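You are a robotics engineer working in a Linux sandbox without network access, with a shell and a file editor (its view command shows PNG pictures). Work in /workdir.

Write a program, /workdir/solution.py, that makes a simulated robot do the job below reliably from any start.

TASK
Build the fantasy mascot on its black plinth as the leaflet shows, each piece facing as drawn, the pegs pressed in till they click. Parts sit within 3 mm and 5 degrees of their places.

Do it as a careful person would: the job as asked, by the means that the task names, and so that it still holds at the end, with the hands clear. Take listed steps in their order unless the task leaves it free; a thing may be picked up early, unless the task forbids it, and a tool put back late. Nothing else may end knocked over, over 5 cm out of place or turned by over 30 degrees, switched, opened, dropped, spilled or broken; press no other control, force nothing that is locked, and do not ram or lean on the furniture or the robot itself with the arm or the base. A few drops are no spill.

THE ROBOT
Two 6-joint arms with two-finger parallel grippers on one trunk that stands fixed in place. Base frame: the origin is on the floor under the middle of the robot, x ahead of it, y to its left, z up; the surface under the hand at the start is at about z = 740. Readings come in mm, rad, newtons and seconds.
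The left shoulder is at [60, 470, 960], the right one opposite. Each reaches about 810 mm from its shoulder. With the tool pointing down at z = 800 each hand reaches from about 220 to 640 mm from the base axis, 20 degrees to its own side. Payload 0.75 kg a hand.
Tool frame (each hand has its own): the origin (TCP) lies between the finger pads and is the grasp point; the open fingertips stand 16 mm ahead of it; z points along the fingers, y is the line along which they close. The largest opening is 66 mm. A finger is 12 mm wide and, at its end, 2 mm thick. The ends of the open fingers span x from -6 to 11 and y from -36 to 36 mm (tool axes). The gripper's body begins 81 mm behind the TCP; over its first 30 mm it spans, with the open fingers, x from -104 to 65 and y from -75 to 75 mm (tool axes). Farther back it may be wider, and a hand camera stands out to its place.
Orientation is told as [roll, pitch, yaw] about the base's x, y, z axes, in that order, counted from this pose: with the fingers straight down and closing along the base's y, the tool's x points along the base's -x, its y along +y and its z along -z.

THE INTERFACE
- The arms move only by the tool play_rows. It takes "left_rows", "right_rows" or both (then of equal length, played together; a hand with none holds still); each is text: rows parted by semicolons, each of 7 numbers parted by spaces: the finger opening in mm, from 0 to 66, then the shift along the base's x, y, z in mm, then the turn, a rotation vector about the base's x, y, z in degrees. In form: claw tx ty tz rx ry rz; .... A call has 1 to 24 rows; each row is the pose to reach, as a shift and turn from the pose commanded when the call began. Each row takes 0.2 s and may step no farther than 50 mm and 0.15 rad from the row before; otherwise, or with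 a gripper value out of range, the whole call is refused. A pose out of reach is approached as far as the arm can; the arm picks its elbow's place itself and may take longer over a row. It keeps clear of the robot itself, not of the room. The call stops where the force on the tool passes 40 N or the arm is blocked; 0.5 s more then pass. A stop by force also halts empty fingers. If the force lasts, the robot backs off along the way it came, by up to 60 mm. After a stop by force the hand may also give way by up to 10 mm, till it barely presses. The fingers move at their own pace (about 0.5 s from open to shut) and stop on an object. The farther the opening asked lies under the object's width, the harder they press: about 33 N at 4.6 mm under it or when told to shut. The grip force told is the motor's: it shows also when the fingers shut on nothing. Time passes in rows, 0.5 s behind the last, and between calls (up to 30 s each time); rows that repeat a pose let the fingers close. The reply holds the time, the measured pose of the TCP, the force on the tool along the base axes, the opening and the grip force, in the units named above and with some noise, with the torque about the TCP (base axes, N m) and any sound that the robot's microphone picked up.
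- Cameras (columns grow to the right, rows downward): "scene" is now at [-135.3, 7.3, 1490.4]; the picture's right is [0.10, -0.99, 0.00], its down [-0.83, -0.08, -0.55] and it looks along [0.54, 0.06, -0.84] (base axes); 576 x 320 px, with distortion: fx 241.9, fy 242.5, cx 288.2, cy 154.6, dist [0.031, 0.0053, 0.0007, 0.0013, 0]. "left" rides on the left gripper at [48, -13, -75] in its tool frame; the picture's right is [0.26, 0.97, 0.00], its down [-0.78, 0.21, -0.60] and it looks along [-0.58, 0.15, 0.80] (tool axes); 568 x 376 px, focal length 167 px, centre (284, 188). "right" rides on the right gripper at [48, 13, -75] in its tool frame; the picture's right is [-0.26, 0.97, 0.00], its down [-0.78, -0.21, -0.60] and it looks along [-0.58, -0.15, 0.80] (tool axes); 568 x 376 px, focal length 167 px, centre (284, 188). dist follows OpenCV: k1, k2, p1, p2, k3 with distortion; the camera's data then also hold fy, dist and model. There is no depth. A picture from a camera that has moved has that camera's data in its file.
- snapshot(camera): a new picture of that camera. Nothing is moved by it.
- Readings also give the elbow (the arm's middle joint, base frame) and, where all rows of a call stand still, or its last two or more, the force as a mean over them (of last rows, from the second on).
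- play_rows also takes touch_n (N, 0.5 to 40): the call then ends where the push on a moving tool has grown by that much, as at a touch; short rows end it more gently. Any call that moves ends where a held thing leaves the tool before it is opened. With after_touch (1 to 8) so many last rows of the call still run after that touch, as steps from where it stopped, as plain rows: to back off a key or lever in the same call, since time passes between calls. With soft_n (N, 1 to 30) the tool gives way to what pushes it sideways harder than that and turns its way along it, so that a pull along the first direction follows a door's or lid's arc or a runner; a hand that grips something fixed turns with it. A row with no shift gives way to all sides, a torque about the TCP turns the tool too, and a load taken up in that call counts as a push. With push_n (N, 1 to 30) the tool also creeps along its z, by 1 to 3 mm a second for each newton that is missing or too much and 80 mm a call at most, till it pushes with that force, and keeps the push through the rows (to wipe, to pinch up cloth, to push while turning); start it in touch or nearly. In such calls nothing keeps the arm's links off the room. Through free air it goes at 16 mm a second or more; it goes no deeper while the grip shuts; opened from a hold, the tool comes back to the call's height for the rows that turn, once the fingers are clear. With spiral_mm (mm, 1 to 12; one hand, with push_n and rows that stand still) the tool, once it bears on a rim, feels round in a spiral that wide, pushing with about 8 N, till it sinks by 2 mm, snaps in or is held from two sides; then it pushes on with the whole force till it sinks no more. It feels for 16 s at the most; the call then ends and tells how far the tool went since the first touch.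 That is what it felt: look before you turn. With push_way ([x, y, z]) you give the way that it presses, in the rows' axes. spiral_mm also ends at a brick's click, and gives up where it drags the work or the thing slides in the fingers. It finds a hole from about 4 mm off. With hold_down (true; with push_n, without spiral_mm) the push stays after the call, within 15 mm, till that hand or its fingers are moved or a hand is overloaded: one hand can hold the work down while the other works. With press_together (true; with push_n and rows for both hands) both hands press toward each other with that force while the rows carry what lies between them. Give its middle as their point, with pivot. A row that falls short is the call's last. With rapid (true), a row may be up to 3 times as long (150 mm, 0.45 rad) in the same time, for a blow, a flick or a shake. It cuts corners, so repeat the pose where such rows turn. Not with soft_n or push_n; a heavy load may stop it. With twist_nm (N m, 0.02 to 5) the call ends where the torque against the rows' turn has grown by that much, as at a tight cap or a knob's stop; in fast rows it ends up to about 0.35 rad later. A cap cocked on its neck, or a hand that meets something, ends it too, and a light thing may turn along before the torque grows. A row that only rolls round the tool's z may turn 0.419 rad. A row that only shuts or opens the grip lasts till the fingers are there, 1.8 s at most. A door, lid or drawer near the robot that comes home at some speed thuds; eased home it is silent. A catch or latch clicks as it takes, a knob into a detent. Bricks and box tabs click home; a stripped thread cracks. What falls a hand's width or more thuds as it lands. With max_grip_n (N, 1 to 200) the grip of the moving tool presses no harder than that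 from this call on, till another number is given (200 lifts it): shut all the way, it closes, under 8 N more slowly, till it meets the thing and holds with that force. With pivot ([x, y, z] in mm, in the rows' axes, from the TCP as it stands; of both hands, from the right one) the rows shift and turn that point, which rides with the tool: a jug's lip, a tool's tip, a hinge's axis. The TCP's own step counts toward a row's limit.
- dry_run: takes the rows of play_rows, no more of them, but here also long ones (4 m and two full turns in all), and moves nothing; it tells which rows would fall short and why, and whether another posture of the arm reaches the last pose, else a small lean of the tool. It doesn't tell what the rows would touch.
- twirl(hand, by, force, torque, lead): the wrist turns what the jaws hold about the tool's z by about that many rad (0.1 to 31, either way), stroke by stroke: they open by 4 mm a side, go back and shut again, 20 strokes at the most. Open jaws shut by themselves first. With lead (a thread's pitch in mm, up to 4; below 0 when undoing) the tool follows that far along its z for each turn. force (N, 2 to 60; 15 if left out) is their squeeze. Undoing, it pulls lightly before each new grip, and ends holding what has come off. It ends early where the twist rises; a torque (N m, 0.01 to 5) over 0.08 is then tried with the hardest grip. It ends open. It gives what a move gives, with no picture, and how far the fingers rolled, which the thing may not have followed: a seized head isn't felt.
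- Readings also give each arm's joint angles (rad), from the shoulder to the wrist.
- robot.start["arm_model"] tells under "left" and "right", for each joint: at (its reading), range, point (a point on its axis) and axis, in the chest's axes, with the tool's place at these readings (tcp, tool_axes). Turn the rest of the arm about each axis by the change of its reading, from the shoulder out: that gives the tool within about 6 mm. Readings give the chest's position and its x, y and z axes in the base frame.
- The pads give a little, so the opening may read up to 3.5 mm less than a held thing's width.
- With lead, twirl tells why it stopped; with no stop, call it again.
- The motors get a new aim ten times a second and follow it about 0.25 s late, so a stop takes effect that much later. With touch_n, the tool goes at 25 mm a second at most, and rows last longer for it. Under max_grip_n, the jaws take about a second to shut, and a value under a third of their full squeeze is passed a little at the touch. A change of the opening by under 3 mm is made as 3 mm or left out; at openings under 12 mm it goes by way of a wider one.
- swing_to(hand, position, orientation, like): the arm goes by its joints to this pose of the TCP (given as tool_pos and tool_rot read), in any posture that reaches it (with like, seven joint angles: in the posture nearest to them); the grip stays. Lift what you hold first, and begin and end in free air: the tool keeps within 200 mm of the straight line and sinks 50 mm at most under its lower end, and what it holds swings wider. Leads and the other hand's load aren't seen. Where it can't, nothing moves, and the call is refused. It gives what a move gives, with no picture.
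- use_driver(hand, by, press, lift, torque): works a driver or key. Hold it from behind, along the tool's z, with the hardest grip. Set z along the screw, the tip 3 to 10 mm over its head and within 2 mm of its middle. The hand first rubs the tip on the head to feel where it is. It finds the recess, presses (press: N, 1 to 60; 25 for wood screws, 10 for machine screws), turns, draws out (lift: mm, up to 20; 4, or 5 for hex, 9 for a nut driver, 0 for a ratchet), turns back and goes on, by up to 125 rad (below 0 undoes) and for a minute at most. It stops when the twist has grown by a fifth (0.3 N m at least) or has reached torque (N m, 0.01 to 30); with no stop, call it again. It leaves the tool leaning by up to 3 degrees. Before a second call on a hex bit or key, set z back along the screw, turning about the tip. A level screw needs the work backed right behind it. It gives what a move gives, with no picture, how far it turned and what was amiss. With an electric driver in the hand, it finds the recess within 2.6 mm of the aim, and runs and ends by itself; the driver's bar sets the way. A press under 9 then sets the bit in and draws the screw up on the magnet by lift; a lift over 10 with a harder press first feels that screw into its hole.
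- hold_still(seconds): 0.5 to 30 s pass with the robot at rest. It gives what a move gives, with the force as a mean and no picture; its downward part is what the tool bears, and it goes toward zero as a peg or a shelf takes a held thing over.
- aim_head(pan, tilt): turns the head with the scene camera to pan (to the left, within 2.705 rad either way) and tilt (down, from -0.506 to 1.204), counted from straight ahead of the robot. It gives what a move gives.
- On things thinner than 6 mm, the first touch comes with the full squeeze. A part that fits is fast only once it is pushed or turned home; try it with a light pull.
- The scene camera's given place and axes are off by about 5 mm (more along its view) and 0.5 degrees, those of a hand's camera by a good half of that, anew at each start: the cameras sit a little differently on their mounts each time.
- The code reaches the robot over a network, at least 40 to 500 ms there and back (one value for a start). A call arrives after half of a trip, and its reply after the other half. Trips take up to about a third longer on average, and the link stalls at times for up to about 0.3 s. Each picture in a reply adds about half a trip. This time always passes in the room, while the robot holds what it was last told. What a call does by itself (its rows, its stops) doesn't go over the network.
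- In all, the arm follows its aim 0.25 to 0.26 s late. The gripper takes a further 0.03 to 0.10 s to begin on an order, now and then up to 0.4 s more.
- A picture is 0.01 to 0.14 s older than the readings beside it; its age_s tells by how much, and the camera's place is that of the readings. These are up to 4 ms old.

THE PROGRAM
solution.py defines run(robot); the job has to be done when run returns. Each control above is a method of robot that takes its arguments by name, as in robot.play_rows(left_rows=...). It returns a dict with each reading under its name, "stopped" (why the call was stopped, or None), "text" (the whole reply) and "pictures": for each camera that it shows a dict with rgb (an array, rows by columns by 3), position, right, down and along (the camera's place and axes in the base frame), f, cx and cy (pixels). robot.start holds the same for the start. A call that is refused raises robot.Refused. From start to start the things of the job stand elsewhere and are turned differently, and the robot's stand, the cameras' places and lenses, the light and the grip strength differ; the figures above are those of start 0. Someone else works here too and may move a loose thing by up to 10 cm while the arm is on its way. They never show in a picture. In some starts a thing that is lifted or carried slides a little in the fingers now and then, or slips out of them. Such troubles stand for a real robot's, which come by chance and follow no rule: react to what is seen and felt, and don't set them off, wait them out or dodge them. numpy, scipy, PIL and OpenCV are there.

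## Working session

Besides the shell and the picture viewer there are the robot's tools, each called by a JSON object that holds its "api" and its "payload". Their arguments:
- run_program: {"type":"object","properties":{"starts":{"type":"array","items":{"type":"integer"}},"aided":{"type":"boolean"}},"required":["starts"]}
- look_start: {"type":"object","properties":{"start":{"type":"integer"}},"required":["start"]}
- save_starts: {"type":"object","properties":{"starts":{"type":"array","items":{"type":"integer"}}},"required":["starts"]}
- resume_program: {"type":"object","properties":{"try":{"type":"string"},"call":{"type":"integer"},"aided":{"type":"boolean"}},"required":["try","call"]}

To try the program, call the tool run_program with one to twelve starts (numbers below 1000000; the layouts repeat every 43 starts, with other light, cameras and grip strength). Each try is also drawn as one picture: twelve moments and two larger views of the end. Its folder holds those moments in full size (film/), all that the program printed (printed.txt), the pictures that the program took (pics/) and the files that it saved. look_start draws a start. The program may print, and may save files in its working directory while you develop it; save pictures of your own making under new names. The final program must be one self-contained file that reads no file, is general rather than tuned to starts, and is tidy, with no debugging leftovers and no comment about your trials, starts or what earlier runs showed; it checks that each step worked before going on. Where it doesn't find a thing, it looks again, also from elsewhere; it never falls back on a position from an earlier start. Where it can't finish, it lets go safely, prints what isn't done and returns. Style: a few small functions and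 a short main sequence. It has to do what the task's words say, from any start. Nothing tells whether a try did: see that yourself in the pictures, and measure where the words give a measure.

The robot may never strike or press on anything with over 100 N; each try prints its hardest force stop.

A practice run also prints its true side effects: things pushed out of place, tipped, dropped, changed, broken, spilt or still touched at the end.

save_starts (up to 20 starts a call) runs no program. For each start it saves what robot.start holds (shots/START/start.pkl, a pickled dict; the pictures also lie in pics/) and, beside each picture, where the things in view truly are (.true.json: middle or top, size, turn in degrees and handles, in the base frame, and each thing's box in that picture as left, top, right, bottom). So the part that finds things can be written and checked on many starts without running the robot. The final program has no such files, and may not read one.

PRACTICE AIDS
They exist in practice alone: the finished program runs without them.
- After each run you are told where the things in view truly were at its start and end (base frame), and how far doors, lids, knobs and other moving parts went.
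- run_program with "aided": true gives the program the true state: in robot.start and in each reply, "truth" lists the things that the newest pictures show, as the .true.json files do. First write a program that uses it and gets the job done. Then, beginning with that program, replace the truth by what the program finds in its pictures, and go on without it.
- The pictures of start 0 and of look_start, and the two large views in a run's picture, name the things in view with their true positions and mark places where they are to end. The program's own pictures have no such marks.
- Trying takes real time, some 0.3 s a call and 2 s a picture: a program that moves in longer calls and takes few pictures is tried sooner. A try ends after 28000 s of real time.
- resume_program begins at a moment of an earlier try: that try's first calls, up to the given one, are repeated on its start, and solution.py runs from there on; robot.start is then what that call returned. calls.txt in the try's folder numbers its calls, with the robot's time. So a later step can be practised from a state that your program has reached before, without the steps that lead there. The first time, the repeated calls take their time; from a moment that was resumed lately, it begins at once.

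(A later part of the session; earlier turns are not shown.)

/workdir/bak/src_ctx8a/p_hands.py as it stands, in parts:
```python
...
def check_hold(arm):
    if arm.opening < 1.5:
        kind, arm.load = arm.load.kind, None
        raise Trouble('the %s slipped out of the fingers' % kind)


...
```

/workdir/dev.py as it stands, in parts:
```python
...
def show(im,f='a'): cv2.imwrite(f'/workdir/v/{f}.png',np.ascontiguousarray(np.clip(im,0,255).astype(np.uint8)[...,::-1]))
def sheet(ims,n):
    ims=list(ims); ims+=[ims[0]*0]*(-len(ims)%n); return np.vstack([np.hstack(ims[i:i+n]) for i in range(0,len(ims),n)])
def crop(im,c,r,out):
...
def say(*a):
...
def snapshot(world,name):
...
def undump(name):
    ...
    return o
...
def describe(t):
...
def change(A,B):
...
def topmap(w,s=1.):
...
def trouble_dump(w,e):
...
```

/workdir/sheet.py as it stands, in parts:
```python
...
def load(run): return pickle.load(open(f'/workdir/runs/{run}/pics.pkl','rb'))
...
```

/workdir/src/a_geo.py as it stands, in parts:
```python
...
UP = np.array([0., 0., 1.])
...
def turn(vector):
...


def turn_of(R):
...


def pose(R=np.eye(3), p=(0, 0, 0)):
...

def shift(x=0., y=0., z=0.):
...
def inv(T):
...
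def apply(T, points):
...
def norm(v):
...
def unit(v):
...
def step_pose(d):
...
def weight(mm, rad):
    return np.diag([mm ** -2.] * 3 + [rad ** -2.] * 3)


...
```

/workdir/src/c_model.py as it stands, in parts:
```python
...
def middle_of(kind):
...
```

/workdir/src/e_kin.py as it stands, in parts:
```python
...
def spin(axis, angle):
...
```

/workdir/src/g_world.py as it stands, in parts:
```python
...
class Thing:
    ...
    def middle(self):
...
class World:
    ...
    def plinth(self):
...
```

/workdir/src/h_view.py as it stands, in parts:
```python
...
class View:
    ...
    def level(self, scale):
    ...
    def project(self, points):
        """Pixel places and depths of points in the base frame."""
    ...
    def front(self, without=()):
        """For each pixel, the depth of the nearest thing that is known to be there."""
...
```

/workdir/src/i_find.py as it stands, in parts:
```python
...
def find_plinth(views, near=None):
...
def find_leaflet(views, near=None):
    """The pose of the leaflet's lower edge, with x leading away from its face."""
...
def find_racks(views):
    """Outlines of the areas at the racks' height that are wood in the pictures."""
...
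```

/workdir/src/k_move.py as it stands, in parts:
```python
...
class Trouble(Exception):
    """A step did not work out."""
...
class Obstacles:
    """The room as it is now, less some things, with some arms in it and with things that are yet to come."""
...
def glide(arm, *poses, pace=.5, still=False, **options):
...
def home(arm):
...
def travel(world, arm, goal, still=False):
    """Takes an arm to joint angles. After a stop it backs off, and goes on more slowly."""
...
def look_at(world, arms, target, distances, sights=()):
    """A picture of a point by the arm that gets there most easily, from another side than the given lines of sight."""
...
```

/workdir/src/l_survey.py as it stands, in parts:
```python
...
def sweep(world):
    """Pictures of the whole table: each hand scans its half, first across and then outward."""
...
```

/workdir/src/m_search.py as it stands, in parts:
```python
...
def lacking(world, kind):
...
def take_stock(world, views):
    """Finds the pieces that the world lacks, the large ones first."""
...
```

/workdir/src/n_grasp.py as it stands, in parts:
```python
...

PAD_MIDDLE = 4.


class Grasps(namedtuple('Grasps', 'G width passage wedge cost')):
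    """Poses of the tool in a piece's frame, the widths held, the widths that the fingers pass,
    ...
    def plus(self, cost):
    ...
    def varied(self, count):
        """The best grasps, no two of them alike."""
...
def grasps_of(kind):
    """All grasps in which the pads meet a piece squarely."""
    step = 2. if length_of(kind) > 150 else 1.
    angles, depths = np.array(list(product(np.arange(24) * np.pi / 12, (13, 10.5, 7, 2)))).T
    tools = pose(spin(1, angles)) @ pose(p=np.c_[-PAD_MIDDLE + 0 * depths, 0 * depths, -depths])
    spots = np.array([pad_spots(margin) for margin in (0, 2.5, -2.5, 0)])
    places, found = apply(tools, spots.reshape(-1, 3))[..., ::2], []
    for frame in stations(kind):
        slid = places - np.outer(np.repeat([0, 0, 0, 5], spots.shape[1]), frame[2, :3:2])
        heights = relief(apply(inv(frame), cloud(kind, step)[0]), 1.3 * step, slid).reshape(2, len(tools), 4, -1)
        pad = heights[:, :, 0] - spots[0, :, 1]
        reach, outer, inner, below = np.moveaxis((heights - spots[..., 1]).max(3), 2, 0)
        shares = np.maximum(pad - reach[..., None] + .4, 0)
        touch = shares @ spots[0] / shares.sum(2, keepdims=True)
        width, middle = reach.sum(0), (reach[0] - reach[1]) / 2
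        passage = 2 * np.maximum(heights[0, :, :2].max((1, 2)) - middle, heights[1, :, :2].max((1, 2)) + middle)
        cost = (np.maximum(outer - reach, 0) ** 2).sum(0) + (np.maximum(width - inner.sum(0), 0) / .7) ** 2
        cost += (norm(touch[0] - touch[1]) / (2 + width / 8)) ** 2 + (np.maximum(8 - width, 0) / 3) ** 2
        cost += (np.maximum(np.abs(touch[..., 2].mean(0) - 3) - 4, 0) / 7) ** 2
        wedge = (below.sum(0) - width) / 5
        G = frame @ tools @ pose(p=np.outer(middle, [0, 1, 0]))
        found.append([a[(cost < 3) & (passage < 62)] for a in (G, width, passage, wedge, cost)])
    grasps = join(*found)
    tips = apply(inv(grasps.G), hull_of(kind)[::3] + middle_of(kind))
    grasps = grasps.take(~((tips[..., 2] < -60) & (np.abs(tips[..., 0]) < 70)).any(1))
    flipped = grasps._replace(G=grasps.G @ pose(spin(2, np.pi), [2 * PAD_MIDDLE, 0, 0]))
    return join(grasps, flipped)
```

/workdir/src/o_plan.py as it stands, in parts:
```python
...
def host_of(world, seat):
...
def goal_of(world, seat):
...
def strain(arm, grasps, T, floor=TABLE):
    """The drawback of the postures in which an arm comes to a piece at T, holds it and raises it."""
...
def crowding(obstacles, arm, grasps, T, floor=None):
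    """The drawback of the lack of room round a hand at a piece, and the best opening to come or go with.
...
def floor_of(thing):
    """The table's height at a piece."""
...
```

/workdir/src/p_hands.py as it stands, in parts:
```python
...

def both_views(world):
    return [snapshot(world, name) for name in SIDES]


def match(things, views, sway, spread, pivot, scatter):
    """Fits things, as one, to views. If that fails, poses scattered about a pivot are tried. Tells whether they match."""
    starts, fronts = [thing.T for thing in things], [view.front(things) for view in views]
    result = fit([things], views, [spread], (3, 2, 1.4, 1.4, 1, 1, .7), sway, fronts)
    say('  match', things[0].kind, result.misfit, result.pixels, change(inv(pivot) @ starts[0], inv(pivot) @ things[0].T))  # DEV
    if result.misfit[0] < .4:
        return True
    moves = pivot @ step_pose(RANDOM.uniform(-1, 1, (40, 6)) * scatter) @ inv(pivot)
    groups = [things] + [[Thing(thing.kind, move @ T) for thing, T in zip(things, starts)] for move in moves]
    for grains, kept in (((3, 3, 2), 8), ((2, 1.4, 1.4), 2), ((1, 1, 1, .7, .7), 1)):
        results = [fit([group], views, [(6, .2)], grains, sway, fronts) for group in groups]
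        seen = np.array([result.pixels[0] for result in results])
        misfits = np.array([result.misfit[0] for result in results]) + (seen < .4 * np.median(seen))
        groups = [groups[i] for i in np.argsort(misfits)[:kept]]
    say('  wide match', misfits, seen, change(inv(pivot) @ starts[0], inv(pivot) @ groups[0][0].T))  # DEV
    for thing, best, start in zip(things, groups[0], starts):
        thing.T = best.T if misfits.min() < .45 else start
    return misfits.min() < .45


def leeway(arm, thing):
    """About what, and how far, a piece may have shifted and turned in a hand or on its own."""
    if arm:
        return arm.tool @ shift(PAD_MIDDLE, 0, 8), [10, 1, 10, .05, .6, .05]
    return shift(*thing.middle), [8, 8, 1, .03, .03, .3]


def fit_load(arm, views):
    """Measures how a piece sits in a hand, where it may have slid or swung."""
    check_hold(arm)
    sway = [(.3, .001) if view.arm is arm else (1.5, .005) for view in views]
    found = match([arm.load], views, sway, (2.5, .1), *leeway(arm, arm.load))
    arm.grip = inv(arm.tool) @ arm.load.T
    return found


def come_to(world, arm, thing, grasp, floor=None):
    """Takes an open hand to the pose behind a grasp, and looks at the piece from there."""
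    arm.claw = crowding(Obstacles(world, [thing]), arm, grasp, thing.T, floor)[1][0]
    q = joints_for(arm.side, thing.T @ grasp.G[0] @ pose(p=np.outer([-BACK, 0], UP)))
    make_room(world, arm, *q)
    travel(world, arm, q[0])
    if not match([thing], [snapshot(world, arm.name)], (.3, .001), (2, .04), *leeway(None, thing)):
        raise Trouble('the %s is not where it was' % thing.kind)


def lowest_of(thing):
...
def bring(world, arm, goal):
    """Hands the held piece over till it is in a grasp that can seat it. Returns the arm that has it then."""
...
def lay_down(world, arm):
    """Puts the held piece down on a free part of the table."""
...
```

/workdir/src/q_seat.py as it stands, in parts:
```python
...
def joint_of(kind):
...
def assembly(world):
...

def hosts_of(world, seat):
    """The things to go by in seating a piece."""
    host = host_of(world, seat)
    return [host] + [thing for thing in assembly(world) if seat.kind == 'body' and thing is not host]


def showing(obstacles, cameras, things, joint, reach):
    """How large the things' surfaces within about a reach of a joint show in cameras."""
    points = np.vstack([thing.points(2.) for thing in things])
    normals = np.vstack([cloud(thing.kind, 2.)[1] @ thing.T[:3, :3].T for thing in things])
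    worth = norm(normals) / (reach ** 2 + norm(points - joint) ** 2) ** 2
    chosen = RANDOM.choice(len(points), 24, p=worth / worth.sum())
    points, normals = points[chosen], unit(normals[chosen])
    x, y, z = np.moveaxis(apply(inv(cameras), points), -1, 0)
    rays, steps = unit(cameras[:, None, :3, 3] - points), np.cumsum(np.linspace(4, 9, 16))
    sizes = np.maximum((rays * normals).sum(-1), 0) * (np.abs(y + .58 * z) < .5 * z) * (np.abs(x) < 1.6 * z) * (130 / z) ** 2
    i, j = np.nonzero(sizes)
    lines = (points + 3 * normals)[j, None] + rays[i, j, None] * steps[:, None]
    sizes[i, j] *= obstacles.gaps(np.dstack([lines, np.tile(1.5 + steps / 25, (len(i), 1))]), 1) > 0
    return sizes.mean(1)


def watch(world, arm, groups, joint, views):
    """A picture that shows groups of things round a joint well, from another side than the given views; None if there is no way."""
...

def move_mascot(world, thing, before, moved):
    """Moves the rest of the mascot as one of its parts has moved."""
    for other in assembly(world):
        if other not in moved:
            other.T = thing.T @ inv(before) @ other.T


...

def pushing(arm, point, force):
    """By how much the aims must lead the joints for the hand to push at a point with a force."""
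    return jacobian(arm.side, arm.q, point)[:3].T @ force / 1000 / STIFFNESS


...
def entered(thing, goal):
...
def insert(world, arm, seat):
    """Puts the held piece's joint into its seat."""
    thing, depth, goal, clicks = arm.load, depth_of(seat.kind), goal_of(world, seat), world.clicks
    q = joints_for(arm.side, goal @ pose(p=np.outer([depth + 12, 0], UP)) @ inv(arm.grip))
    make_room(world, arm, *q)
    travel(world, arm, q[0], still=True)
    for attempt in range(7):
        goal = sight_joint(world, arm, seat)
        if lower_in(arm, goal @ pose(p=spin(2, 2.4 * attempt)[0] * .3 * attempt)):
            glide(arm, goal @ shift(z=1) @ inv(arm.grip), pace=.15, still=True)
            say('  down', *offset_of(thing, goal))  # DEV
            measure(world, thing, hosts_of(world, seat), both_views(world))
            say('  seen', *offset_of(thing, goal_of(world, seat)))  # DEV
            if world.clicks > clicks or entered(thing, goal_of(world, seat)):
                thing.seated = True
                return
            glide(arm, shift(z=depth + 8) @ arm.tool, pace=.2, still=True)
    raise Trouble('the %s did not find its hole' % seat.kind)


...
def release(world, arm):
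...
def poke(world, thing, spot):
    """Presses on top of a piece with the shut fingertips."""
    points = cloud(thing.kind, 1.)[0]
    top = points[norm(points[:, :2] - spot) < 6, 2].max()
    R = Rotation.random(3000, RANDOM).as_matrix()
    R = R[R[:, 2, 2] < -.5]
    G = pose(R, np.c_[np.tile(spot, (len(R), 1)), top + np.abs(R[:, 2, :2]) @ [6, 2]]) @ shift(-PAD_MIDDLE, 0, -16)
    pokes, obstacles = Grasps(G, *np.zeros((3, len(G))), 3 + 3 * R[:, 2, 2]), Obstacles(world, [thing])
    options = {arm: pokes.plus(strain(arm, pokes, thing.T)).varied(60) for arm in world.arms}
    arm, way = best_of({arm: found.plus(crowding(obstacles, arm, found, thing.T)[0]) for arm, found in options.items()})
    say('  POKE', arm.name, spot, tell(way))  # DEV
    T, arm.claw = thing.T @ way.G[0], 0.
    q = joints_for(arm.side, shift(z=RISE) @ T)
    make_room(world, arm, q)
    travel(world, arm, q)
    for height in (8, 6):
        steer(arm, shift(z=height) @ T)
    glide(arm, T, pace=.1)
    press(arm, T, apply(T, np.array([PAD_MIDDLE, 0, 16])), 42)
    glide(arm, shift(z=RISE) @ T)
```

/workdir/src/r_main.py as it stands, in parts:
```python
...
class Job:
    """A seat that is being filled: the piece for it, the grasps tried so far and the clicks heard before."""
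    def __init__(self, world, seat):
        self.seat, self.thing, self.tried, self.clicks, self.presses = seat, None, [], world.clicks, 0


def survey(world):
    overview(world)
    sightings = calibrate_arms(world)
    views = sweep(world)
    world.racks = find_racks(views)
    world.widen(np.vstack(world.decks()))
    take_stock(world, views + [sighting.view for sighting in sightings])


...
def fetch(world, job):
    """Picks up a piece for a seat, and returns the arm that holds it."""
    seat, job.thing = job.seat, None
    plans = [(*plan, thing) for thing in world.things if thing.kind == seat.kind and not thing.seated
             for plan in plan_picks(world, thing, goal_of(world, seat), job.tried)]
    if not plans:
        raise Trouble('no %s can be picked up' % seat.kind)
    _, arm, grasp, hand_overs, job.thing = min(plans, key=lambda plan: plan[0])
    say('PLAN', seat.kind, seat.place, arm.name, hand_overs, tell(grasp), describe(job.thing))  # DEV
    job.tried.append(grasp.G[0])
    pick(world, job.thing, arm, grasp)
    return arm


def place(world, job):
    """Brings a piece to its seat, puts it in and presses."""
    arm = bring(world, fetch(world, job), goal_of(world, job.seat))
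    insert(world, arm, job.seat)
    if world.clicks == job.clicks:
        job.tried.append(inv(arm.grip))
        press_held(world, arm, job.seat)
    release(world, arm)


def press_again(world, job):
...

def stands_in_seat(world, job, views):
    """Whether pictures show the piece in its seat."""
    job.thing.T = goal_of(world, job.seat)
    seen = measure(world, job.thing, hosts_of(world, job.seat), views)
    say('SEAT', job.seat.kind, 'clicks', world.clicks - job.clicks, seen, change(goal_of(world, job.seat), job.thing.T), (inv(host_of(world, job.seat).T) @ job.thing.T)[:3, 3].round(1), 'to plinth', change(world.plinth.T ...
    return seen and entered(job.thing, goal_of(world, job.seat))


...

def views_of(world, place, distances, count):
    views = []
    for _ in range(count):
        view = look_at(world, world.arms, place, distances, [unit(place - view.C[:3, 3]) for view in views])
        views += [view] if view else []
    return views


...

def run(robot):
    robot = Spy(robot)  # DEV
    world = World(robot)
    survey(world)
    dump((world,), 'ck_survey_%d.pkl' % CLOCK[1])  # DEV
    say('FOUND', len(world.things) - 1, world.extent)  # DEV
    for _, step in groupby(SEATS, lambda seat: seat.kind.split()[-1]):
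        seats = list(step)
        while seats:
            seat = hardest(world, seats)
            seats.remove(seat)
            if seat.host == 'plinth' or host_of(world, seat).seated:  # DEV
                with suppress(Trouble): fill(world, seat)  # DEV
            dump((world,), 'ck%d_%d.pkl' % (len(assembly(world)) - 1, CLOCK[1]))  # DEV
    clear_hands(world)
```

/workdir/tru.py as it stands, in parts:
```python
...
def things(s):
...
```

```bash
cd /workdir; python3 - <<'E'
def sub(p,a,b):
    s=open(p).read();assert s.count(a)==1,(p,a,s.count(a));open(p,'w').write(s.replace(a,b))
def cut(p,a,b,new):
    s=open(p).read();i=s.index(a);j=s.index(b,i) if b else len(s);open(p,'w').write(s[:i]+new+s[j:])
sub('src/a_geo.py',"np.diag([mm ** -2.] * 3 + [rad ** -2.] * 3)","np.diag(np.r_[np.ones(3) * mm, np.ones(3) * rad] ** -2)")
sub('src/n_grasp.py',"PAD_MIDDLE = 4.\n","PAD_MIDDLE = 4.\n# How far from its middle a heavy piece can be held without swinging.\nBALANCE = {'body': 14, 'head': 30}\n")
sub('src/n_grasp.py',"""    flipped = grasps._replace""","""    lever = norm(apply(inv(grasps.G), middle_of(kind))[:, ::2] - [PAD_MIDDLE, 3]) / BALANCE.get(kind, np.inf)
    grasps = grasps.plus(np.where(lever < 2.5, lever ** 2, np.inf))
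    flipped = grasps._replace""")
p='src/p_hands.py'
cut(p,'def match(','def leeway','''def matched(result, limit):
    return (result.misfit < limit) & (result.pixels > 120)


def match(thing, views, sway, spread, pivot, scatter):
    """Fits a thing to views. If that fails, poses scattered about a pivot are tried. Tells whether it matches."""
    start, fronts = thing.T, [view.front([thing]) for view in views]
    result = fit([[thing]], views, [spread], (3, 2, 1.4, 1.4, 1, 1, .7), sway, fronts)
    say('  match', thing.kind, result.misfit, result.pixels, change(inv(pivot) @ start, inv(pivot) @ thing.T))  # DEV
    if matched(result, .4):
        return True
    moves = pivot @ step_pose(RANDOM.uniform(-1, 1, (40, 6)) * scatter) @ inv(pivot)
    trials = [Thing(thing.kind, T) for T in (thing.T, start, *moves @ start)]
    for grains, kept in (((3, 3, 2), 8), ((2, 1.4, 1.4), 2), ((1, 1, 1, .7, .7), 1)):
        results = [fit([[trial]], views, [(6, np.minimum(5 * np.array(spread[1]), .2))], grains, sway, fronts) for trial in trials]
        seen = np.array([result.pixels[0] for result in results])
        order = np.argsort([result.misfit[0] for result in results] + (seen < .4 * np.median(seen)))
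        trials, result = [trials[i] for i in order[:kept]], results[order[0]]
    say('  wide match', result.misfit, seen, change(inv(pivot) @ start, inv(pivot) @ trials[0].T))  # DEV
    thing.T = trials[0].T if matched(result, .45) else start
    return thing.T is not start


''')
sub(p,"match([arm.load], views","match(arm.load, views")
sub(p,"match([thing], [snapshot","match(thing, [snapshot")
sub(p,'''def both_views(world):''','''def holder_of(world):
    return next((arm for arm in world.arms if arm.load), None)


def both_views(world):''')
p='src/q_seat.py'
cut(p,'def hosts_of','def showing','''def hosts_of(world, seat):
    """The things to go by in seating a piece."""
    legs = [thing for thing in assembly(world) if seat.kind == 'body' and thing.kind.endswith('leg')]
    return [host_of(world, seat)] + legs


''')
cut(p,'def move_mascot','def pushing','''def is_level(thing):
    return thing.kind in ('plinth', 'body')


def spread_of(host):
    return 2, (.001, .001, .01) if is_level(host) else .015


def move_mascot(world, moved, before):
    """Lets the rest of the mascot follow parts that have moved; small ones tell nothing of its turn."""
    T = moved[0].T
    move = pose(spin(2, turn_of(T[:3, :3] @ before[:3, :3].T)[2] * is_level(moved[0])), T[:3, 3]) @ shift(*-before[:3, 3])
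    for other in assembly(world):
        if other not in moved:
            other.T = move @ other.T


def match_host(world, host, views):
    before = host.T
    found = match(host, views, (1.5, .005), spread_of(host), shift(*host.middle), [12, 12, 1, 0, 0, .1])
    move_mascot(world, [host], before)
    return found


def measure(world, thing, hosts, views):
    """Fits a piece and what it goes on to views. Tells whether both match; if not, their poses are kept."""
    holder, pair = holder_of(world), [thing] + hosts
    for again in (False, True):
        before = [each.T for each in pair]
        result = fit([[thing], hosts], views, [(2, .04), spread_of(hosts[0])], (2, 1.4, 1, 1, .7, .7, .7), (1.2, .004))
        say('  measure', result.misfit, result.pixels, 'piece', change(before[0], thing.T), 'host', change(before[1], hosts[0].T))  # DEV
        found = matched(result, .48 if again else .38)
        if found.all():
            move_mascot(world, hosts + [thing], before[1])
            break
        for each, T in zip(pair, before):
            each.T = T
        if again or result.pixels.min() < 120:
            break
        if not found[1]:
            match_host(world, hosts[0], views)
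        if not found[0]:
            match(thing, views, (1.2, .004), (2.5, .1), *leeway(holder, thing))
    if holder:
        holder.grip = inv(holder.tool) @ thing.T
    return found.all()


def sight_joint(world, thing, seat, views, arms):
    """Measures a piece against its seat, with a new picture by each of the arms in turn till both match."""
    hosts, joint = hosts_of(world, seat), apply(goal_of(world, seat), joint_of(seat.kind)) + 4 * UP
    for arm in arms:
        view = watch(world, arm, [[thing], hosts], joint, [view for view in views if view.arm is arm])
        views += [view] if view else []
        if len(views) > 2 and measure(world, thing, hosts, views):
            return True
    return False


''')
sub(p,'''        goal = sight_joint(world, arm, seat)
''','''        check_hold(arm)
        if not sight_joint(world, thing, seat, [snapshot(world, arm.name)], [arm.other] * 4):
            raise Trouble('the %s or its seat is not to be seen' % seat.kind)
        goal = goal_of(world, seat)
''')
sub(p,"16])), 42)","16])), 30)")
p='src/r_main.py'
sub(p,"self.seat, self.thing, self.tried, self.clicks, self.presses = seat, None, [], world.clicks, 0","self.seat, self.thing, self.tried, self.clicks = seat, None, [], world.clicks\n        self.presses = self.mishaps = 0")
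sub(p,"    world.racks = find_racks(views)\n","    world.leaflet, world.racks = find_leaflet(views, world.leaflet)[0], find_racks(views)\n")
sub(p,"bring(world, fetch(world, job),","bring(world, holder_of(world) or fetch(world, job),")
sub(p,"    job.tried.append(grasp.G[0])\n","    job.tried.append(grasp.G[0])\n    job.mishaps = 0\n")
cut(p,'def stands_in_seat','def views_of','''def stands_in_seat(world, job):
    """Whether pictures show the piece in its seat."""
    thing, seat, last, views = job.thing, job.seat, job.thing.T, both_views(world)
    thing.T = goal_of(world, seat)
    seen = measure(world, thing, hosts_of(world, seat), views) or sight_joint(world, thing, seat, views, world.arms)
    say('SEAT', seat.kind, 'clicks', world.clicks - job.clicks, seen, change(goal_of(world, seat), thing.T), (inv(host_of(world, seat).T) @ thing.T)[:3, 3].round(1), 'to plinth', change(world.plinth.T, thing.T))  # DEV
    thing.seated = seen and entered(thing, goal_of(world, seat))
    if not seen:
        thing.T = last
    return thing.seated


def clear_hands(world, keep=False):
    """Lets go of what stands in the mascot, lays down or keeps what is carried, and takes the hands out of the way."""
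    for arm in sorted(world.arms, key=lambda arm: arm.load is not None):
        with suppress(Trouble):
            if arm.load and (arm.load.seated or arm.load is arm.other.load):
                release(world, arm)
            elif arm.load:
                glide(arm, shift(z=RISE) @ arm.tool, pace=.3)
        with suppress(Trouble):
            if arm.load and not keep:
                lay_down(world, arm)
        with suppress(Trouble):
            travel(world, arm, home(arm))


''')
cut(p,'def views_of','def run(','''def views_of(world, place, distances):
    views, arms = [], [arm for arm in world.arms if not arm.load]
    for _ in range(3):
        view = look_at(world, arms, place, distances, [unit(place - view.C[:3, 3]) for view in views])
        views += [view] if view else []
    return views


def find_mascot(world):
    """Measures anew where the mascot stands."""
    anchor = [thing for thing in assembly(world) if is_level(thing)][-1]
    views = views_of(world, anchor.middle, (190, 260))
    if not match_host(world, anchor, views):
        before, world.plinth.T = world.plinth.T, find_plinth(views, world.plinth.T)[0]
        move_mascot(world, [world.plinth], before)
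        if not match_host(world, anchor, views):
            moved, world.plinth.T = world.plinth.T, before
            move_mascot(world, [world.plinth], moved)


def find_again(world, thing):
    """Looks for a loose piece where it was last, and round that place."""
    views = views_of(world, np.r_[thing.middle[:2], min(thing.middle[2], DECK)], (170, 230))
    if lowest_of(thing)[2] > DECK + 5 or not match(thing, views, (1.2, .004), (4, .1), *leeway(None, thing)):
        world.things.remove(thing)
        take_stock(world, views)


def recover(world, job):
    """Takes the hands out of the way and finds out how things stand."""
    thing, job.mishaps = job.thing, job.mishaps + 1
    near = thing and norm(thing.middle - apply(goal_of(world, job.seat), middle_of(thing.kind))) < 60
    clear_hands(world, job.mishaps < 2)
    if near:
        thing.seated = False
        find_mascot(world)
    if thing and not holder_of(world) and not (near and stands_in_seat(world, job)):
        job.thing = None
        find_again(world, thing)
    if lacking(world, job.seat.kind):
        take_stock(world, sweep(world))


def pressed_home(world, job):
    """Whether a piece that stands in its seat needs no more pressing."""
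    return world.clicks > job.clicks or job.seat.kind == 'body'


def fill(world, seat):
    """Fills a seat; after a mishap it goes on from how things stand. Tells whether the piece is pressed home."""
    job = Job(world, seat)
    for _ in range(12):
        try:
            if not (job.thing and job.thing.seated):
                place(world, job)
            elif pressed_home(world, job) or job.presses > 3:
                return pressed_home(world, job)
            else:
                press_again(world, job)
            if not stands_in_seat(world, job):
                raise Trouble('the %s is not in its seat' % seat.kind)
        except Trouble as trouble:
            trouble_dump(world, trouble)  # DEV
            with suppress(Trouble):
                recover(world, job)
            if 'picked up' in str(trouble) and _ > 0: break  # DEV
    clear_hands(world)  # DEV
    raise Trouble('the %s could not be fitted' % seat.kind)


''')
E
grep -n "match(\[" src/*.py; cat > t.py <<'E'
from dev import *
w=undump('runs/036_start19/ck2_311.pkl')[0]
print(w.leaflet[:3,3],[describe(t) for t in w.things if t.kind=='hind leg'])
t=[t for t in w.things if t.kind=='hind leg' and not t.seated][0]
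ob=Obstacles(w,[t])
for arm in w.arms:
    g=grasps_of(t.kind);a=g.plus(strain(arm,g,t.T,floor_of(t)));print(arm.name,len(g.cost),len(a.cost))
    if len(a.cost):
        a=a.varied(200);b=a.plus(crowding(ob,arm,a,t.T,floor_of(t))[0]);print(len(a.cost),len(b.cost),np.sort(b.cost)[:5])
show(topmap(w,.8))
E
python3 t.py
```

```text
[657.502 -39.735 742.   ] ['hind leg [500.6  35.6 788.1] yaw -2 tilt 0 low 747.1', 'hind leg [640.  167.  750.9] yaw 165 tilt 88 low 736.0']
left 6310 67
21 0 []
right 6310 0
```

View /workdir/v/a.png

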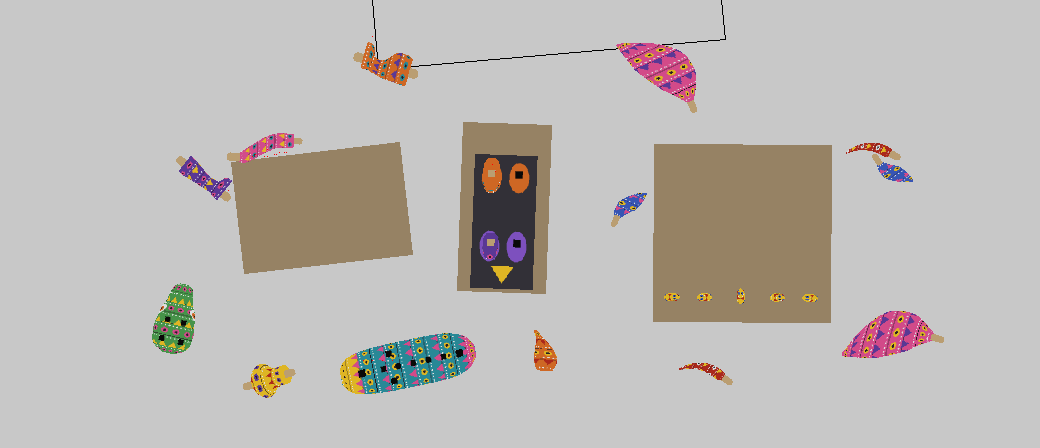

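```bash
cd /workdir; cat > t.py <<'E'
from dev import *
o=undump('runs/017_start19/survey.pkl');w=o[0];V=[v for v in o[4]+o[2] if v.arm]
ims=[]
for p in ([640,167,750],[630,-200,750]):
    p=np.array(p,float);vs=sorted({id(v):v for v in V if v.project(p)[1]>30 and (abs(v.project(p)[0]-[284,130])<[250,110]).all()}.values(),key=lambda v:norm(v.C[:3,3]-p))[:4]
    for v in vs:
        uv,z=v.project(p);ims.append(crop(np.clip(v.level(1)*1.2,0,255).astype(np.uint8),uv,80*v.f/z,290))
show(sheet(ims,4))
E
python3 t.py
```

```text
(no output)
```

View /workdir/v/a.png

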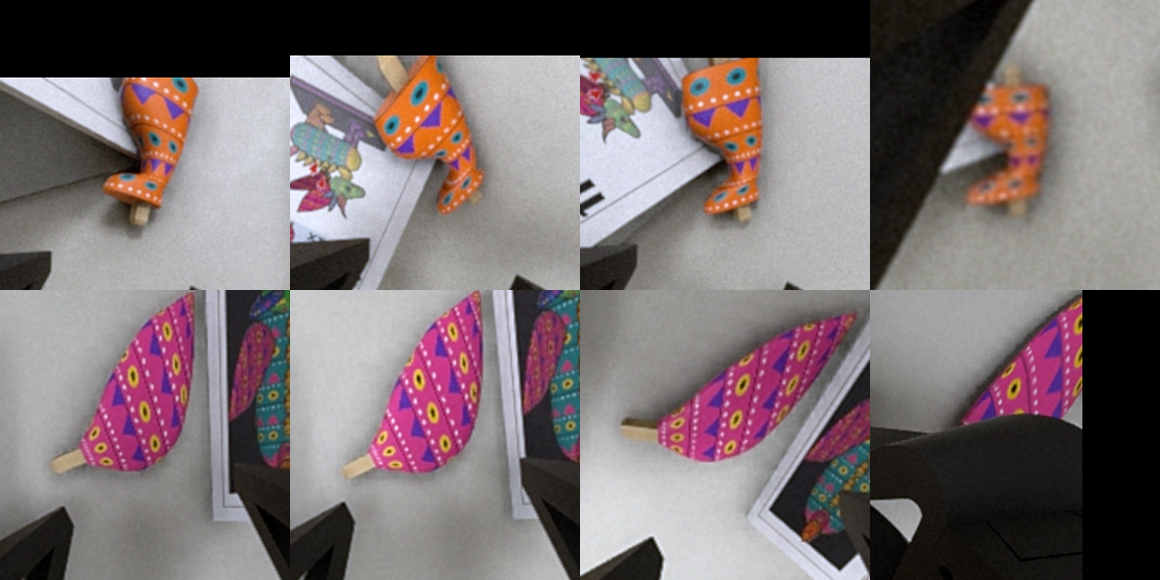

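```bash
cd /workdir
python3 -c "import dev"
```

```text
(no output)
```

{"api": "run_program", "payload": {"starts": [0,32]}}

```text
start 0: the program ran to its end; ended at 2323 s after 1184 calls; force stops 0; side effects: none; picture: runs/039_start0/film.png
truly, at the start (base frame, mm): mascot plinth middle [465.0, -20.0, 751.0], turned -90.0 degrees; mascot body middle [329.0, 87.0, 773.0], turned 78.0 degrees; front leg middle [600.0, 235.0, 749.0], turned -2.0 degrees; front leg middle [289.0, 241.0, 749.0], turned 121.0 degrees; big hind leg middle [445.0, 363.0, 750.0], turned 91.0 degrees; big hind leg middle [581.0, -99.0, 750.0], turned -99.0 degrees; back spine middle [379.0, -188.0, 771.0], turned -95.0 degrees; back spine middle [376.0, -230.0, 771.0], turned 85.0 degrees; back spine middle [373.0, -275.0, 771.0], turned -5.0 degrees; back spine middle [368.0, -320.0, 771.0], turned -95.0 degrees; back spine middle [364.0, -361.0, 771.0], turned 85.0 degrees; ruffed neck middle [520.0, 482.0, 757.0], turned 104.0 degrees; curved tail middle [594.0, 50.0, 748.0], turned 87.0 degrees; left wing middle [468.0, -438.0, 754.0], turned -52.0 degrees; right wing middle [666.0, -242.0, 747.0], turned 178.0 degrees; mascot head middle [319.0, 326.0, 761.0], turned 117.0 degrees
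truly, at the end (base frame, mm): mascot plinth middle [459.0, -14.0, 751.0], turned -90.0 degrees; mascot body middle [459.0, -14.0, 853.0], turned -90.0 degrees; front leg middle [442.0, 34.0, 791.0], turned -89.0 degrees; big hind leg middle [476.0, -53.0, 791.0], turned -91.0 degrees; big hind leg middle [442.0, -53.0, 791.0], turned -90.0 degrees; back spine middle [459.0, -3.0, 893.0], turned -90.0 degrees; back spine middle [459.0, 16.0, 891.0], turned -90.0 degrees; back spine middle [459.0, -22.0, 895.0], turned -90.0 degrees; back spine middle [459.0, -41.0, 896.0], turned -91.0 degrees; back spine middle [459.0, -60.0, 892.0], turned -90.0 degrees; ruffed neck middle [459.0, 49.0, 896.0], turned -90.0 degrees; curved tail middle [458.0, -93.0, 907.0], turned -90.0 degrees; left wing middle [426.0, -10.0, 919.0], turned -90.0 degrees; right wing middle [666.0, -242.0, 747.0], turned 178.0 degrees; mascot head middle [459.0, 71.0, 940.0], turned -90.0 degrees; tail flame middle [458.0, -105.0, 966.0], turned -90.0 degrees

start 32: the program ran to its end; ended at 4045 s after 2116 calls; force stops 7, the hardest at 46 N; side effects: mz wing right is still touched; picture: runs/039_start32/film.png
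truly, at the start (base frame, mm): mascot plinth middle [520.0, 25.0, 751.0], turned -106.0 degrees; mascot body middle [365.0, 244.0, 773.0], turned 89.0 degrees; front leg middle [408.0, 36.0, 749.0], turned 47.0 degrees; front leg middle [448.0, 459.0, 749.0], turned -48.0 degrees; big hind leg middle [572.0, 436.0, 750.0], turned 120.0 degrees; big hind leg middle [348.0, 67.0, 750.0], turned -145.0 degrees; back spine middle [401.0, -154.0, 771.0], turned -91.0 degrees; back spine middle [400.0, -195.0, 771.0], turned 89.0 degrees; back spine middle [401.0, -241.0, 771.0], turned -1.0 degrees; back spine middle [399.0, -286.0, 771.0], turned -91.0 degrees; back spine middle [398.0, -327.0, 771.0], turned 89.0 degrees; ruffed neck middle [458.0, 407.0, 760.0], turned 54.0 degrees; curved tail middle [599.0, 289.0, 748.0], turned 147.0 degrees; left wing middle [605.0, -340.0, 758.0], turned 9.0 degrees; right wing middle [514.0, -375.0, 759.0], turned 95.0 degrees; mascot head middle [334.0, 483.0, 761.0], turned -163.0 degrees
truly, at the end (base frame, mm): mascot plinth middle [535.0, 37.0, 751.0], turned -102.0 degrees; mascot body middle [535.0, 36.0, 853.0], turned -101.0 degrees; front leg middle [528.0, 87.0, 791.0], turned -101.0 degrees; big hind leg middle [544.0, -5.0, 791.0], turned -102.0 degrees; big hind leg middle [510.0, 2.0, 791.0], turned -102.0 degrees; ruffed neck middle [547.0, 98.0, 896.0], turned -101.0 degrees; curved tail middle [519.0, -41.0, 907.0], turned -101.0 degrees; left wing middle [503.0, 47.0, 921.0], turned -101.0 degrees; right wing middle [341.0, 461.0, 1027.0], turned 3.0 degrees; mascot head middle [551.0, 120.0, 940.0], turned -99.0 degrees; tail flame middle [517.0, -53.0, 966.0], turned -101.0 degrees; left horn middle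 [538.0, 126.0, 977.0], turned -99.0 degrees; right horn middle [566.0, 122.0, 978.0], turned -99.0 degrees; right ear middle [566.0, 86.0, 972.0], turned -99.0 degrees; small drying block middle [505.0, 285.0, 751.0], turned -90.0 degrees; large drying block middle [488.0, -219.0, 751.0], turned -95.0 degrees
```

```bash
cd /workdir; grep -E "FOUND|PLAN|PRESSED|SEAT|CUT|TROUBLE|ANEW|POKE|DRAW" runs/039_start0/say.txt | sed -E 's/ to plinth.*//; s/ z \[.*wedge/ wedge/' | cut -c1-150 | head -90
```

```text
[276 35] FOUND 20 [[ 282.699 -440.469]
[276 39] PLAN hind leg (42, 17, 0) left 1 cost 5.3 at [-6.  3.  4.] wedge 0.01 hind leg [439.  368.8 750.3] yaw 92 tilt 89 low 740.3
[358 49]   PRESSED 12.0 of 32 [ 0.4 -0.5 -1.1] [2.3 0.7 8.7] 0.0 1
[362 49] SEAT hind leg clicks 1 True [ 0.3 -0.1  0.2] mm [ 0.3  0.9 -0.3] deg [42.3 16.9  0.2]
[362 57] PLAN front leg (-44, 17, 0) left 1 cost 5.2 at [-5.  2. -4.] wedge -0.10 front leg [284.8 244.8 749.4] yaw 121 tilt 89 low 740.0
[463 64]   PRESSED 16.0 of 16 [-0.3 -0.3 -0. ] [ 2.4  1.7 12.1] 0.0 0
[468 65] SEAT front leg clicks 0 True [-0.1  0.3  0.9] mm [ 0.  -0.1  0.7] deg [-44.1  17.3   0.9]
[468 65]   ANEW left cost 1.0 at [ 8.  0. 20.] wedge 0.18
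[492 66]   PRESSED 18.0 of 28 [-0.3  0.1 -0.5] [ 4.3 -4.1 12.6] 0.0 1
[496 66] SEAT front leg clicks 1 True [-0.5  0.1  0.3] mm [ 0.1 -0.2 -0.3] deg [-44.5  17.1   0.3]
[496 71] PLAN hind leg (42, -17, 0) right 1 cost 7.3 at [-5.  0.  4.] wedge -0.06 hind leg [579.8 -91.7 748.6] yaw -98 tilt 89 low 738.7
[613 87]   PRESSED 24.0 of 30 [-1.7  1.8 -1.6] [ 6.6 -9.4 17.6] 0.0 1
[618 88] SEAT hind leg clicks 1 True [ 0.6 -0.4  0.2] mm [-0.1 -0.1 -0.3] deg [ 42.6 -17.4   0.2]
[618 92] PLAN front leg (-44, -17, 0) left 1 cost 8.4 at [ 1.  0. 24.] wedge 0.01 front leg [595.  243.1 749.7] yaw -2 tilt 89 low 740.4
[720 103]   PRESSED 16.0 of 16 [-0.5 -0.4 -0.4] [-0.5 -1.1 13.2] 0.0 0
[724 106] SEAT front leg clicks 0 True [0.3 0.3 2.1] mm [ 0.3  0.9 -0.2] deg [-43.7 -16.7   2.1]
[724 108]   ANEW left cost 2.6 at [-1.  0. 70.] wedge 1.79
[763 108]   PRESSED 20.0 of 34 [ 0.1  0.  -1.2] [-1.9  0.  14.3] 0.0 1
[768 109] SEAT front leg clicks 1 True [-0.2 -0.4  2.1] mm [0.1 0.2 0.9] deg [-44.2 -17.4   2.1]
[768 109] PLAN body (0.5, 0, 87.1) left 0 cost 3.5 at [ 1. -0. -8.] wedge -0.13 body [326.4  91.7 772.1] yaw 78 tilt 0 low 738.4
[846 134]   PRESSED 14.0 of 14 [-0.1  0.2 -0.1] [-4.7  3.6  6.4] 0.0 0
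[862 144] SEAT body clicks 0 True [ 0.7 -0.7  0.3] mm [-0.5  0.8 -0.4] deg [ 1.2 -0.7 87.4]
[862 153] PLAN spine (8.5, 0, 39) right 0 cost 1.7 at [ 2.  0. 18.] wedge 0.07 spine [ 373.4 -270.1  771.1] yaw -3 tilt 1 low 749.1
[895 153]   DRAW 0.5800635 469 [  4.6   0.9 -22.1] mm [-0.1 -0.2 -0.2] deg [ 1.2  0.6 -4.9]
[949 164]   PRESSED 12.0 of 23 [ 0.3  0.  -1.1] [10.8 11.5 11.7] 0.0 1
[955 165] SEAT spine clicks 1 True [-0.1  0.1 -0.2] mm [ 0.2 -0.2 -0.3] deg [ 8.4  0.1 38.8]
[955 171] PLAN spine (-10.5, 0, 37.4) right 0 cost 1.4 at [-2.  0. 20.] wedge 0.10 spine [ 378.7 -183.   770.8] yaw -95 tilt 1 low 748.8
[982 171]   DRAW 0.6686181 508 [-17.5   0.6 -10.7] mm [0.1 0.1 0.1] deg [ 6.5  1.9 -8.3]
[1032 181]   PRESSED 16.0 of 25 [ 0.1  0.  -1. ] [ 6.1  4.3 11.8] 0.0 1
[1037 182] SEAT spine clicks 1 True [-0.2  0.1  0.2] mm [-1.  -1.5 -0.3] deg [-10.7   0.1  37.6]
[1037 187] PLAN spine (27.5, 0, 39.6) right 0 cost 1.7 at [ 2.  0. 18.] wedge 0.07 spine [ 368.4 -315.2  770.5] yaw -94 tilt 0 low 748.6
[1060 187]   DRAW 0.9452288 545 [  6.4   0.4 -20.5] mm [-0.1 -0.1  0.2] deg [-1.  -0.3 -6.7]
[1107 194]   PRESSED 12.0 of 23 [-0.8 -0.5 -0.6] [-5.  -3.3  5.6] 0.0 1
[1112 194] SEAT spine clicks 1 True [-0.1 -0.   0.1] mm [-0.4  0.  -1. ] deg [27.4 -0.  39.7]
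[1112 198] PLAN spine (-29.5, 0, 34.6) right 0 cost 1.7 at [ 2.  0. 18.] wedge 0.08 spine [ 375.4 -224.1  771.5] yaw 85 tilt 0 low 749.6
[1142 198]   DRAW 0.7378382 587 [ -9.6   0.4 -18.9] mm [ 0.1 -0.2  0.1] deg [ 0.5 -0.9 -5.5]
[1198 207]   PRESSED 18.0 of 23 [ 0.3  0.3 -1.7] [ 1.2  3.5 10.6] 0.0 1
[1203 209] SEAT spine clicks 1 True [0.  0.5 0.1] mm [ 1.1 -0.4 -0.9] deg [-29.5   0.5  34.7]
[1203 209] PLAN spine (46.5, 0, 36.3) right 0 cost 1.7 at [ 2.  0. 18.] wedge 0.07 spine [ 365.2 -356.2  770.7] yaw 86 tilt 0 low 748.7
[1218 209]   DRAW 0.65867126 627 [  5.    1.8 -19.4] mm [-0.3  0.1  0.1] deg [ 0.7 -0.9 -6.5]
[1255 213]   PRESSED 24.0 of 23 [-0.9 -2.  -0.8] [ 5.7  4.4 18.5] 0.0 0
[1259 214] SEAT spine clicks 0 True [-0.1  0.2  1.1] mm [-0.3 -0.3  1. ] deg [46.4  0.2 37.4]
[1259 216]   ANEW right cost 3.2 at [ 2.  0. 16.] wedge 0.09
[1296 216]   PRESSED 20.0 of 24 [ 0.1  0.1 -1.3] [ 0.9  0.7 18.4] 0.0 1
[1300 217] SEAT spine clicks 1 True [ 0.4 -0.5  0.2] mm [-0.  -0.2  1.1] deg [46.9 -0.5 36.5]
[1300 221] PLAN tail (66.5, 0, 29.7) left 2 cost 12.5 at [20.  2. 33.] wedge 0.06 tail [591.3  58.8 750.6] yaw 88 tilt 94 low 741.7
[1398 235]   PRESSED 14.0 of 19 [ 0.5 -1.7 -2. ] [-3.7 -1.9 12.7] -0.29999999999999893 1
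[1403 236] SEAT tail clicks 1 True [-0.7  0.1 -0.1] mm [ 0.2  0.1 -0.3] deg [65.8  0.1 29.6]
[1403 238] PLAN flame (23.9, 0, 64.7) left 1 cost 5.7 at [-0.  3. 14.] wedge -0.01 flame [322.8 -39.6 749.2] yaw -109 tilt 94 low 741.8
[1496 244]   PRESSED 20.0 of 24 [ 0.8 -3.7 -2.2] [-2.3 -4.3 14.9] 0.0 1
[1501 245] SEAT flame clicks 1 True [-0.3 -0.1  0.9] mm [ 0.7 -1.  -0. ] deg [23.6 -0.1 65.6]
[1501 246] PLAN neck (-57.5, 0, 30.7) left 1 cost 5.1 at [-7.  0. 16.] wedge -0.02 neck [512.  488.7 757.2] yaw 105 tilt 59 low 740.3
[1548 251] TROUBLE 803 the fingers missed the neck ['fill', 'place', 'bring', 'hand_over', 'take_hold']
[1640 261]   PRESSED 22.0 of 31 [-0.6  0.4 -1.2] [ 1.7 -1.5 17.3] 0.0 1
[1645 262] SEAT neck clicks 1 True [-0.9 -0.3  0.1] mm [-0.5 -0.5 -0.2] deg [-58.4  -0.3  30.8]
[1645 263] PLAN head (-28.1, 0, 58.6) left 0 cost 1.8 at [18.  0. -6.] wedge -0.11 head [312.8 329.7 762.3] yaw 118 tilt 0 low 740.5
[1704 268]   PRESSED 16.0 of 15 [-0.5  2.7 -1. ] [-4.1  2.1 12.1] 0.0 0
[1708 268] SEAT head clicks 0 True [ 0.2 -0.8  1.7] mm [0.  0.1 0.3] deg [-27.9  -0.8  60.3]
[1708 268]   POKE left (16.4, 0) cost 0.1 at [16. -1. 32.] wedge 0.00
[1740 269]   PRESSED 24 of 30 [ 0.9  4.1 -2.2] [ 1.   0.  20.7] 0.0 1
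[1748 271] SEAT head clicks 1 True [ 0.1 -0.6  0.5] mm [-0.  -0.2  0.1] deg [-28.   -0.6  59.1]
[1748 274] PLAN right horn (5.5, 10, 23) left 0 cost 3.9 at [-2. -2. 10.] wedge -0.04 right horn [330.  -72.7 747.5] yaw -54 tilt 81 low 741.7
[1794 276]   PRESSED 9.0 of 18 [ 0. -0.  0.] [ 2.9 -0.6  4.5] 0.0 1
[1799 277] SEAT right horn clicks 1 True [-0.1  0.  -0.3] mm [ 0.2  0.3 -0.2] deg [ 5.4 10.  22.7]
[1799 277] PLAN left horn (5.5, -10, 23) right 0 cost 2.1 at [ 1. -4. 14.] wedge 0.09 left horn [ 592.6 -436.6  745.7] yaw 122 tilt 102 low 741.3
[1860 280]   PRESSED 20.0 of 24 [-3.3  3.6 -1.9] [ 0.7 -0.7 18.7] 0.0 0
[1865 281] SEAT left horn clicks 0 True [-0.3  0.1  0.8] mm [ 0.4  0.3 -1.7] deg [ 5.2 -9.9 23.8]
[1865 282]   ANEW left cost 1.3 at [-0. -6. 31.] wedge 0.21
[1900 282]   PRESSED 24.0 of 30 [ 0.5  0.2 -2. ] [-2.   2.3 20.9] 0.0 1
[1905 282] SEAT left horn clicks 1 True [ 0.5  0.2 -0.9] mm [0.4 3.2 2. ] deg [ 6.  -9.8 22.1]
[1905 286] PLAN left ear (29.3, -12, 23.7) right 1 cost 4.8 at [  0.   0. -10.] wedge 0.00 left ear [ 381.9 -407.5  746.3] yaw 24 tilt 102 low 740.0
[1998 296]   PRESSED 18.0 of 28 [-0.1 -0.1 -1.9] [ 0.5 -2.  13.9] 0.0 1
[2002 297] SEAT left ear clicks 1 True [ 2.  -0.1  0.1] mm [ 0.2 -0.1  0.7] deg [ 31.3 -12.1  23.8]
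[2002 297] PLAN right ear (29.3, 12, 23.7) right 1 cost 5.7 at [  0.   0. -10.] wedge 0.00 right ear [ 309.3 -393.7  747.6] yaw -40 tilt 101 low 741.3
[2074 304]   PRESSED 18.0 of 22 [ 0.   1.2 -1.1] [ 4.  -7.2 17. ] 0.0 1
[2079 304] SEAT right ear clicks 1 True [1.8 0.2 0.2] mm [-0.1  0.5 -1. ] deg [31.1 12.2 23.9]
[2079 313] PLAN left wing (-20, -17, 32.4) right 1 cost 8.4 at [  6. -12.  40.] wedge -0.24 left wing [ 468.4 -433.   753.2] yaw -51 tilt 89 low 739.3
[2192 367] TROUBLE 1135 the left wing or its seat is not to be seen ['fill', 'place', 'insert']
[2296 385]   PRESSED 18.0 of 21 [-1.3  0.5 -1.3] [ 4.3 -7.6 14.7] 0.0 1
[2301 387] SEAT left wing clicks 1 True [-0.4 -0.3  0.9] mm [ 0.2 -0.1 -0.3] deg [-20.4 -17.3  33.3]
[2301 387] TROUBLE 1175 no right wing can be picked up ['fill', 'place', 'fetch']
[2316 387] TROUBLE 1178 no right wing can be picked up ['fill', 'place', 'fetch']
```

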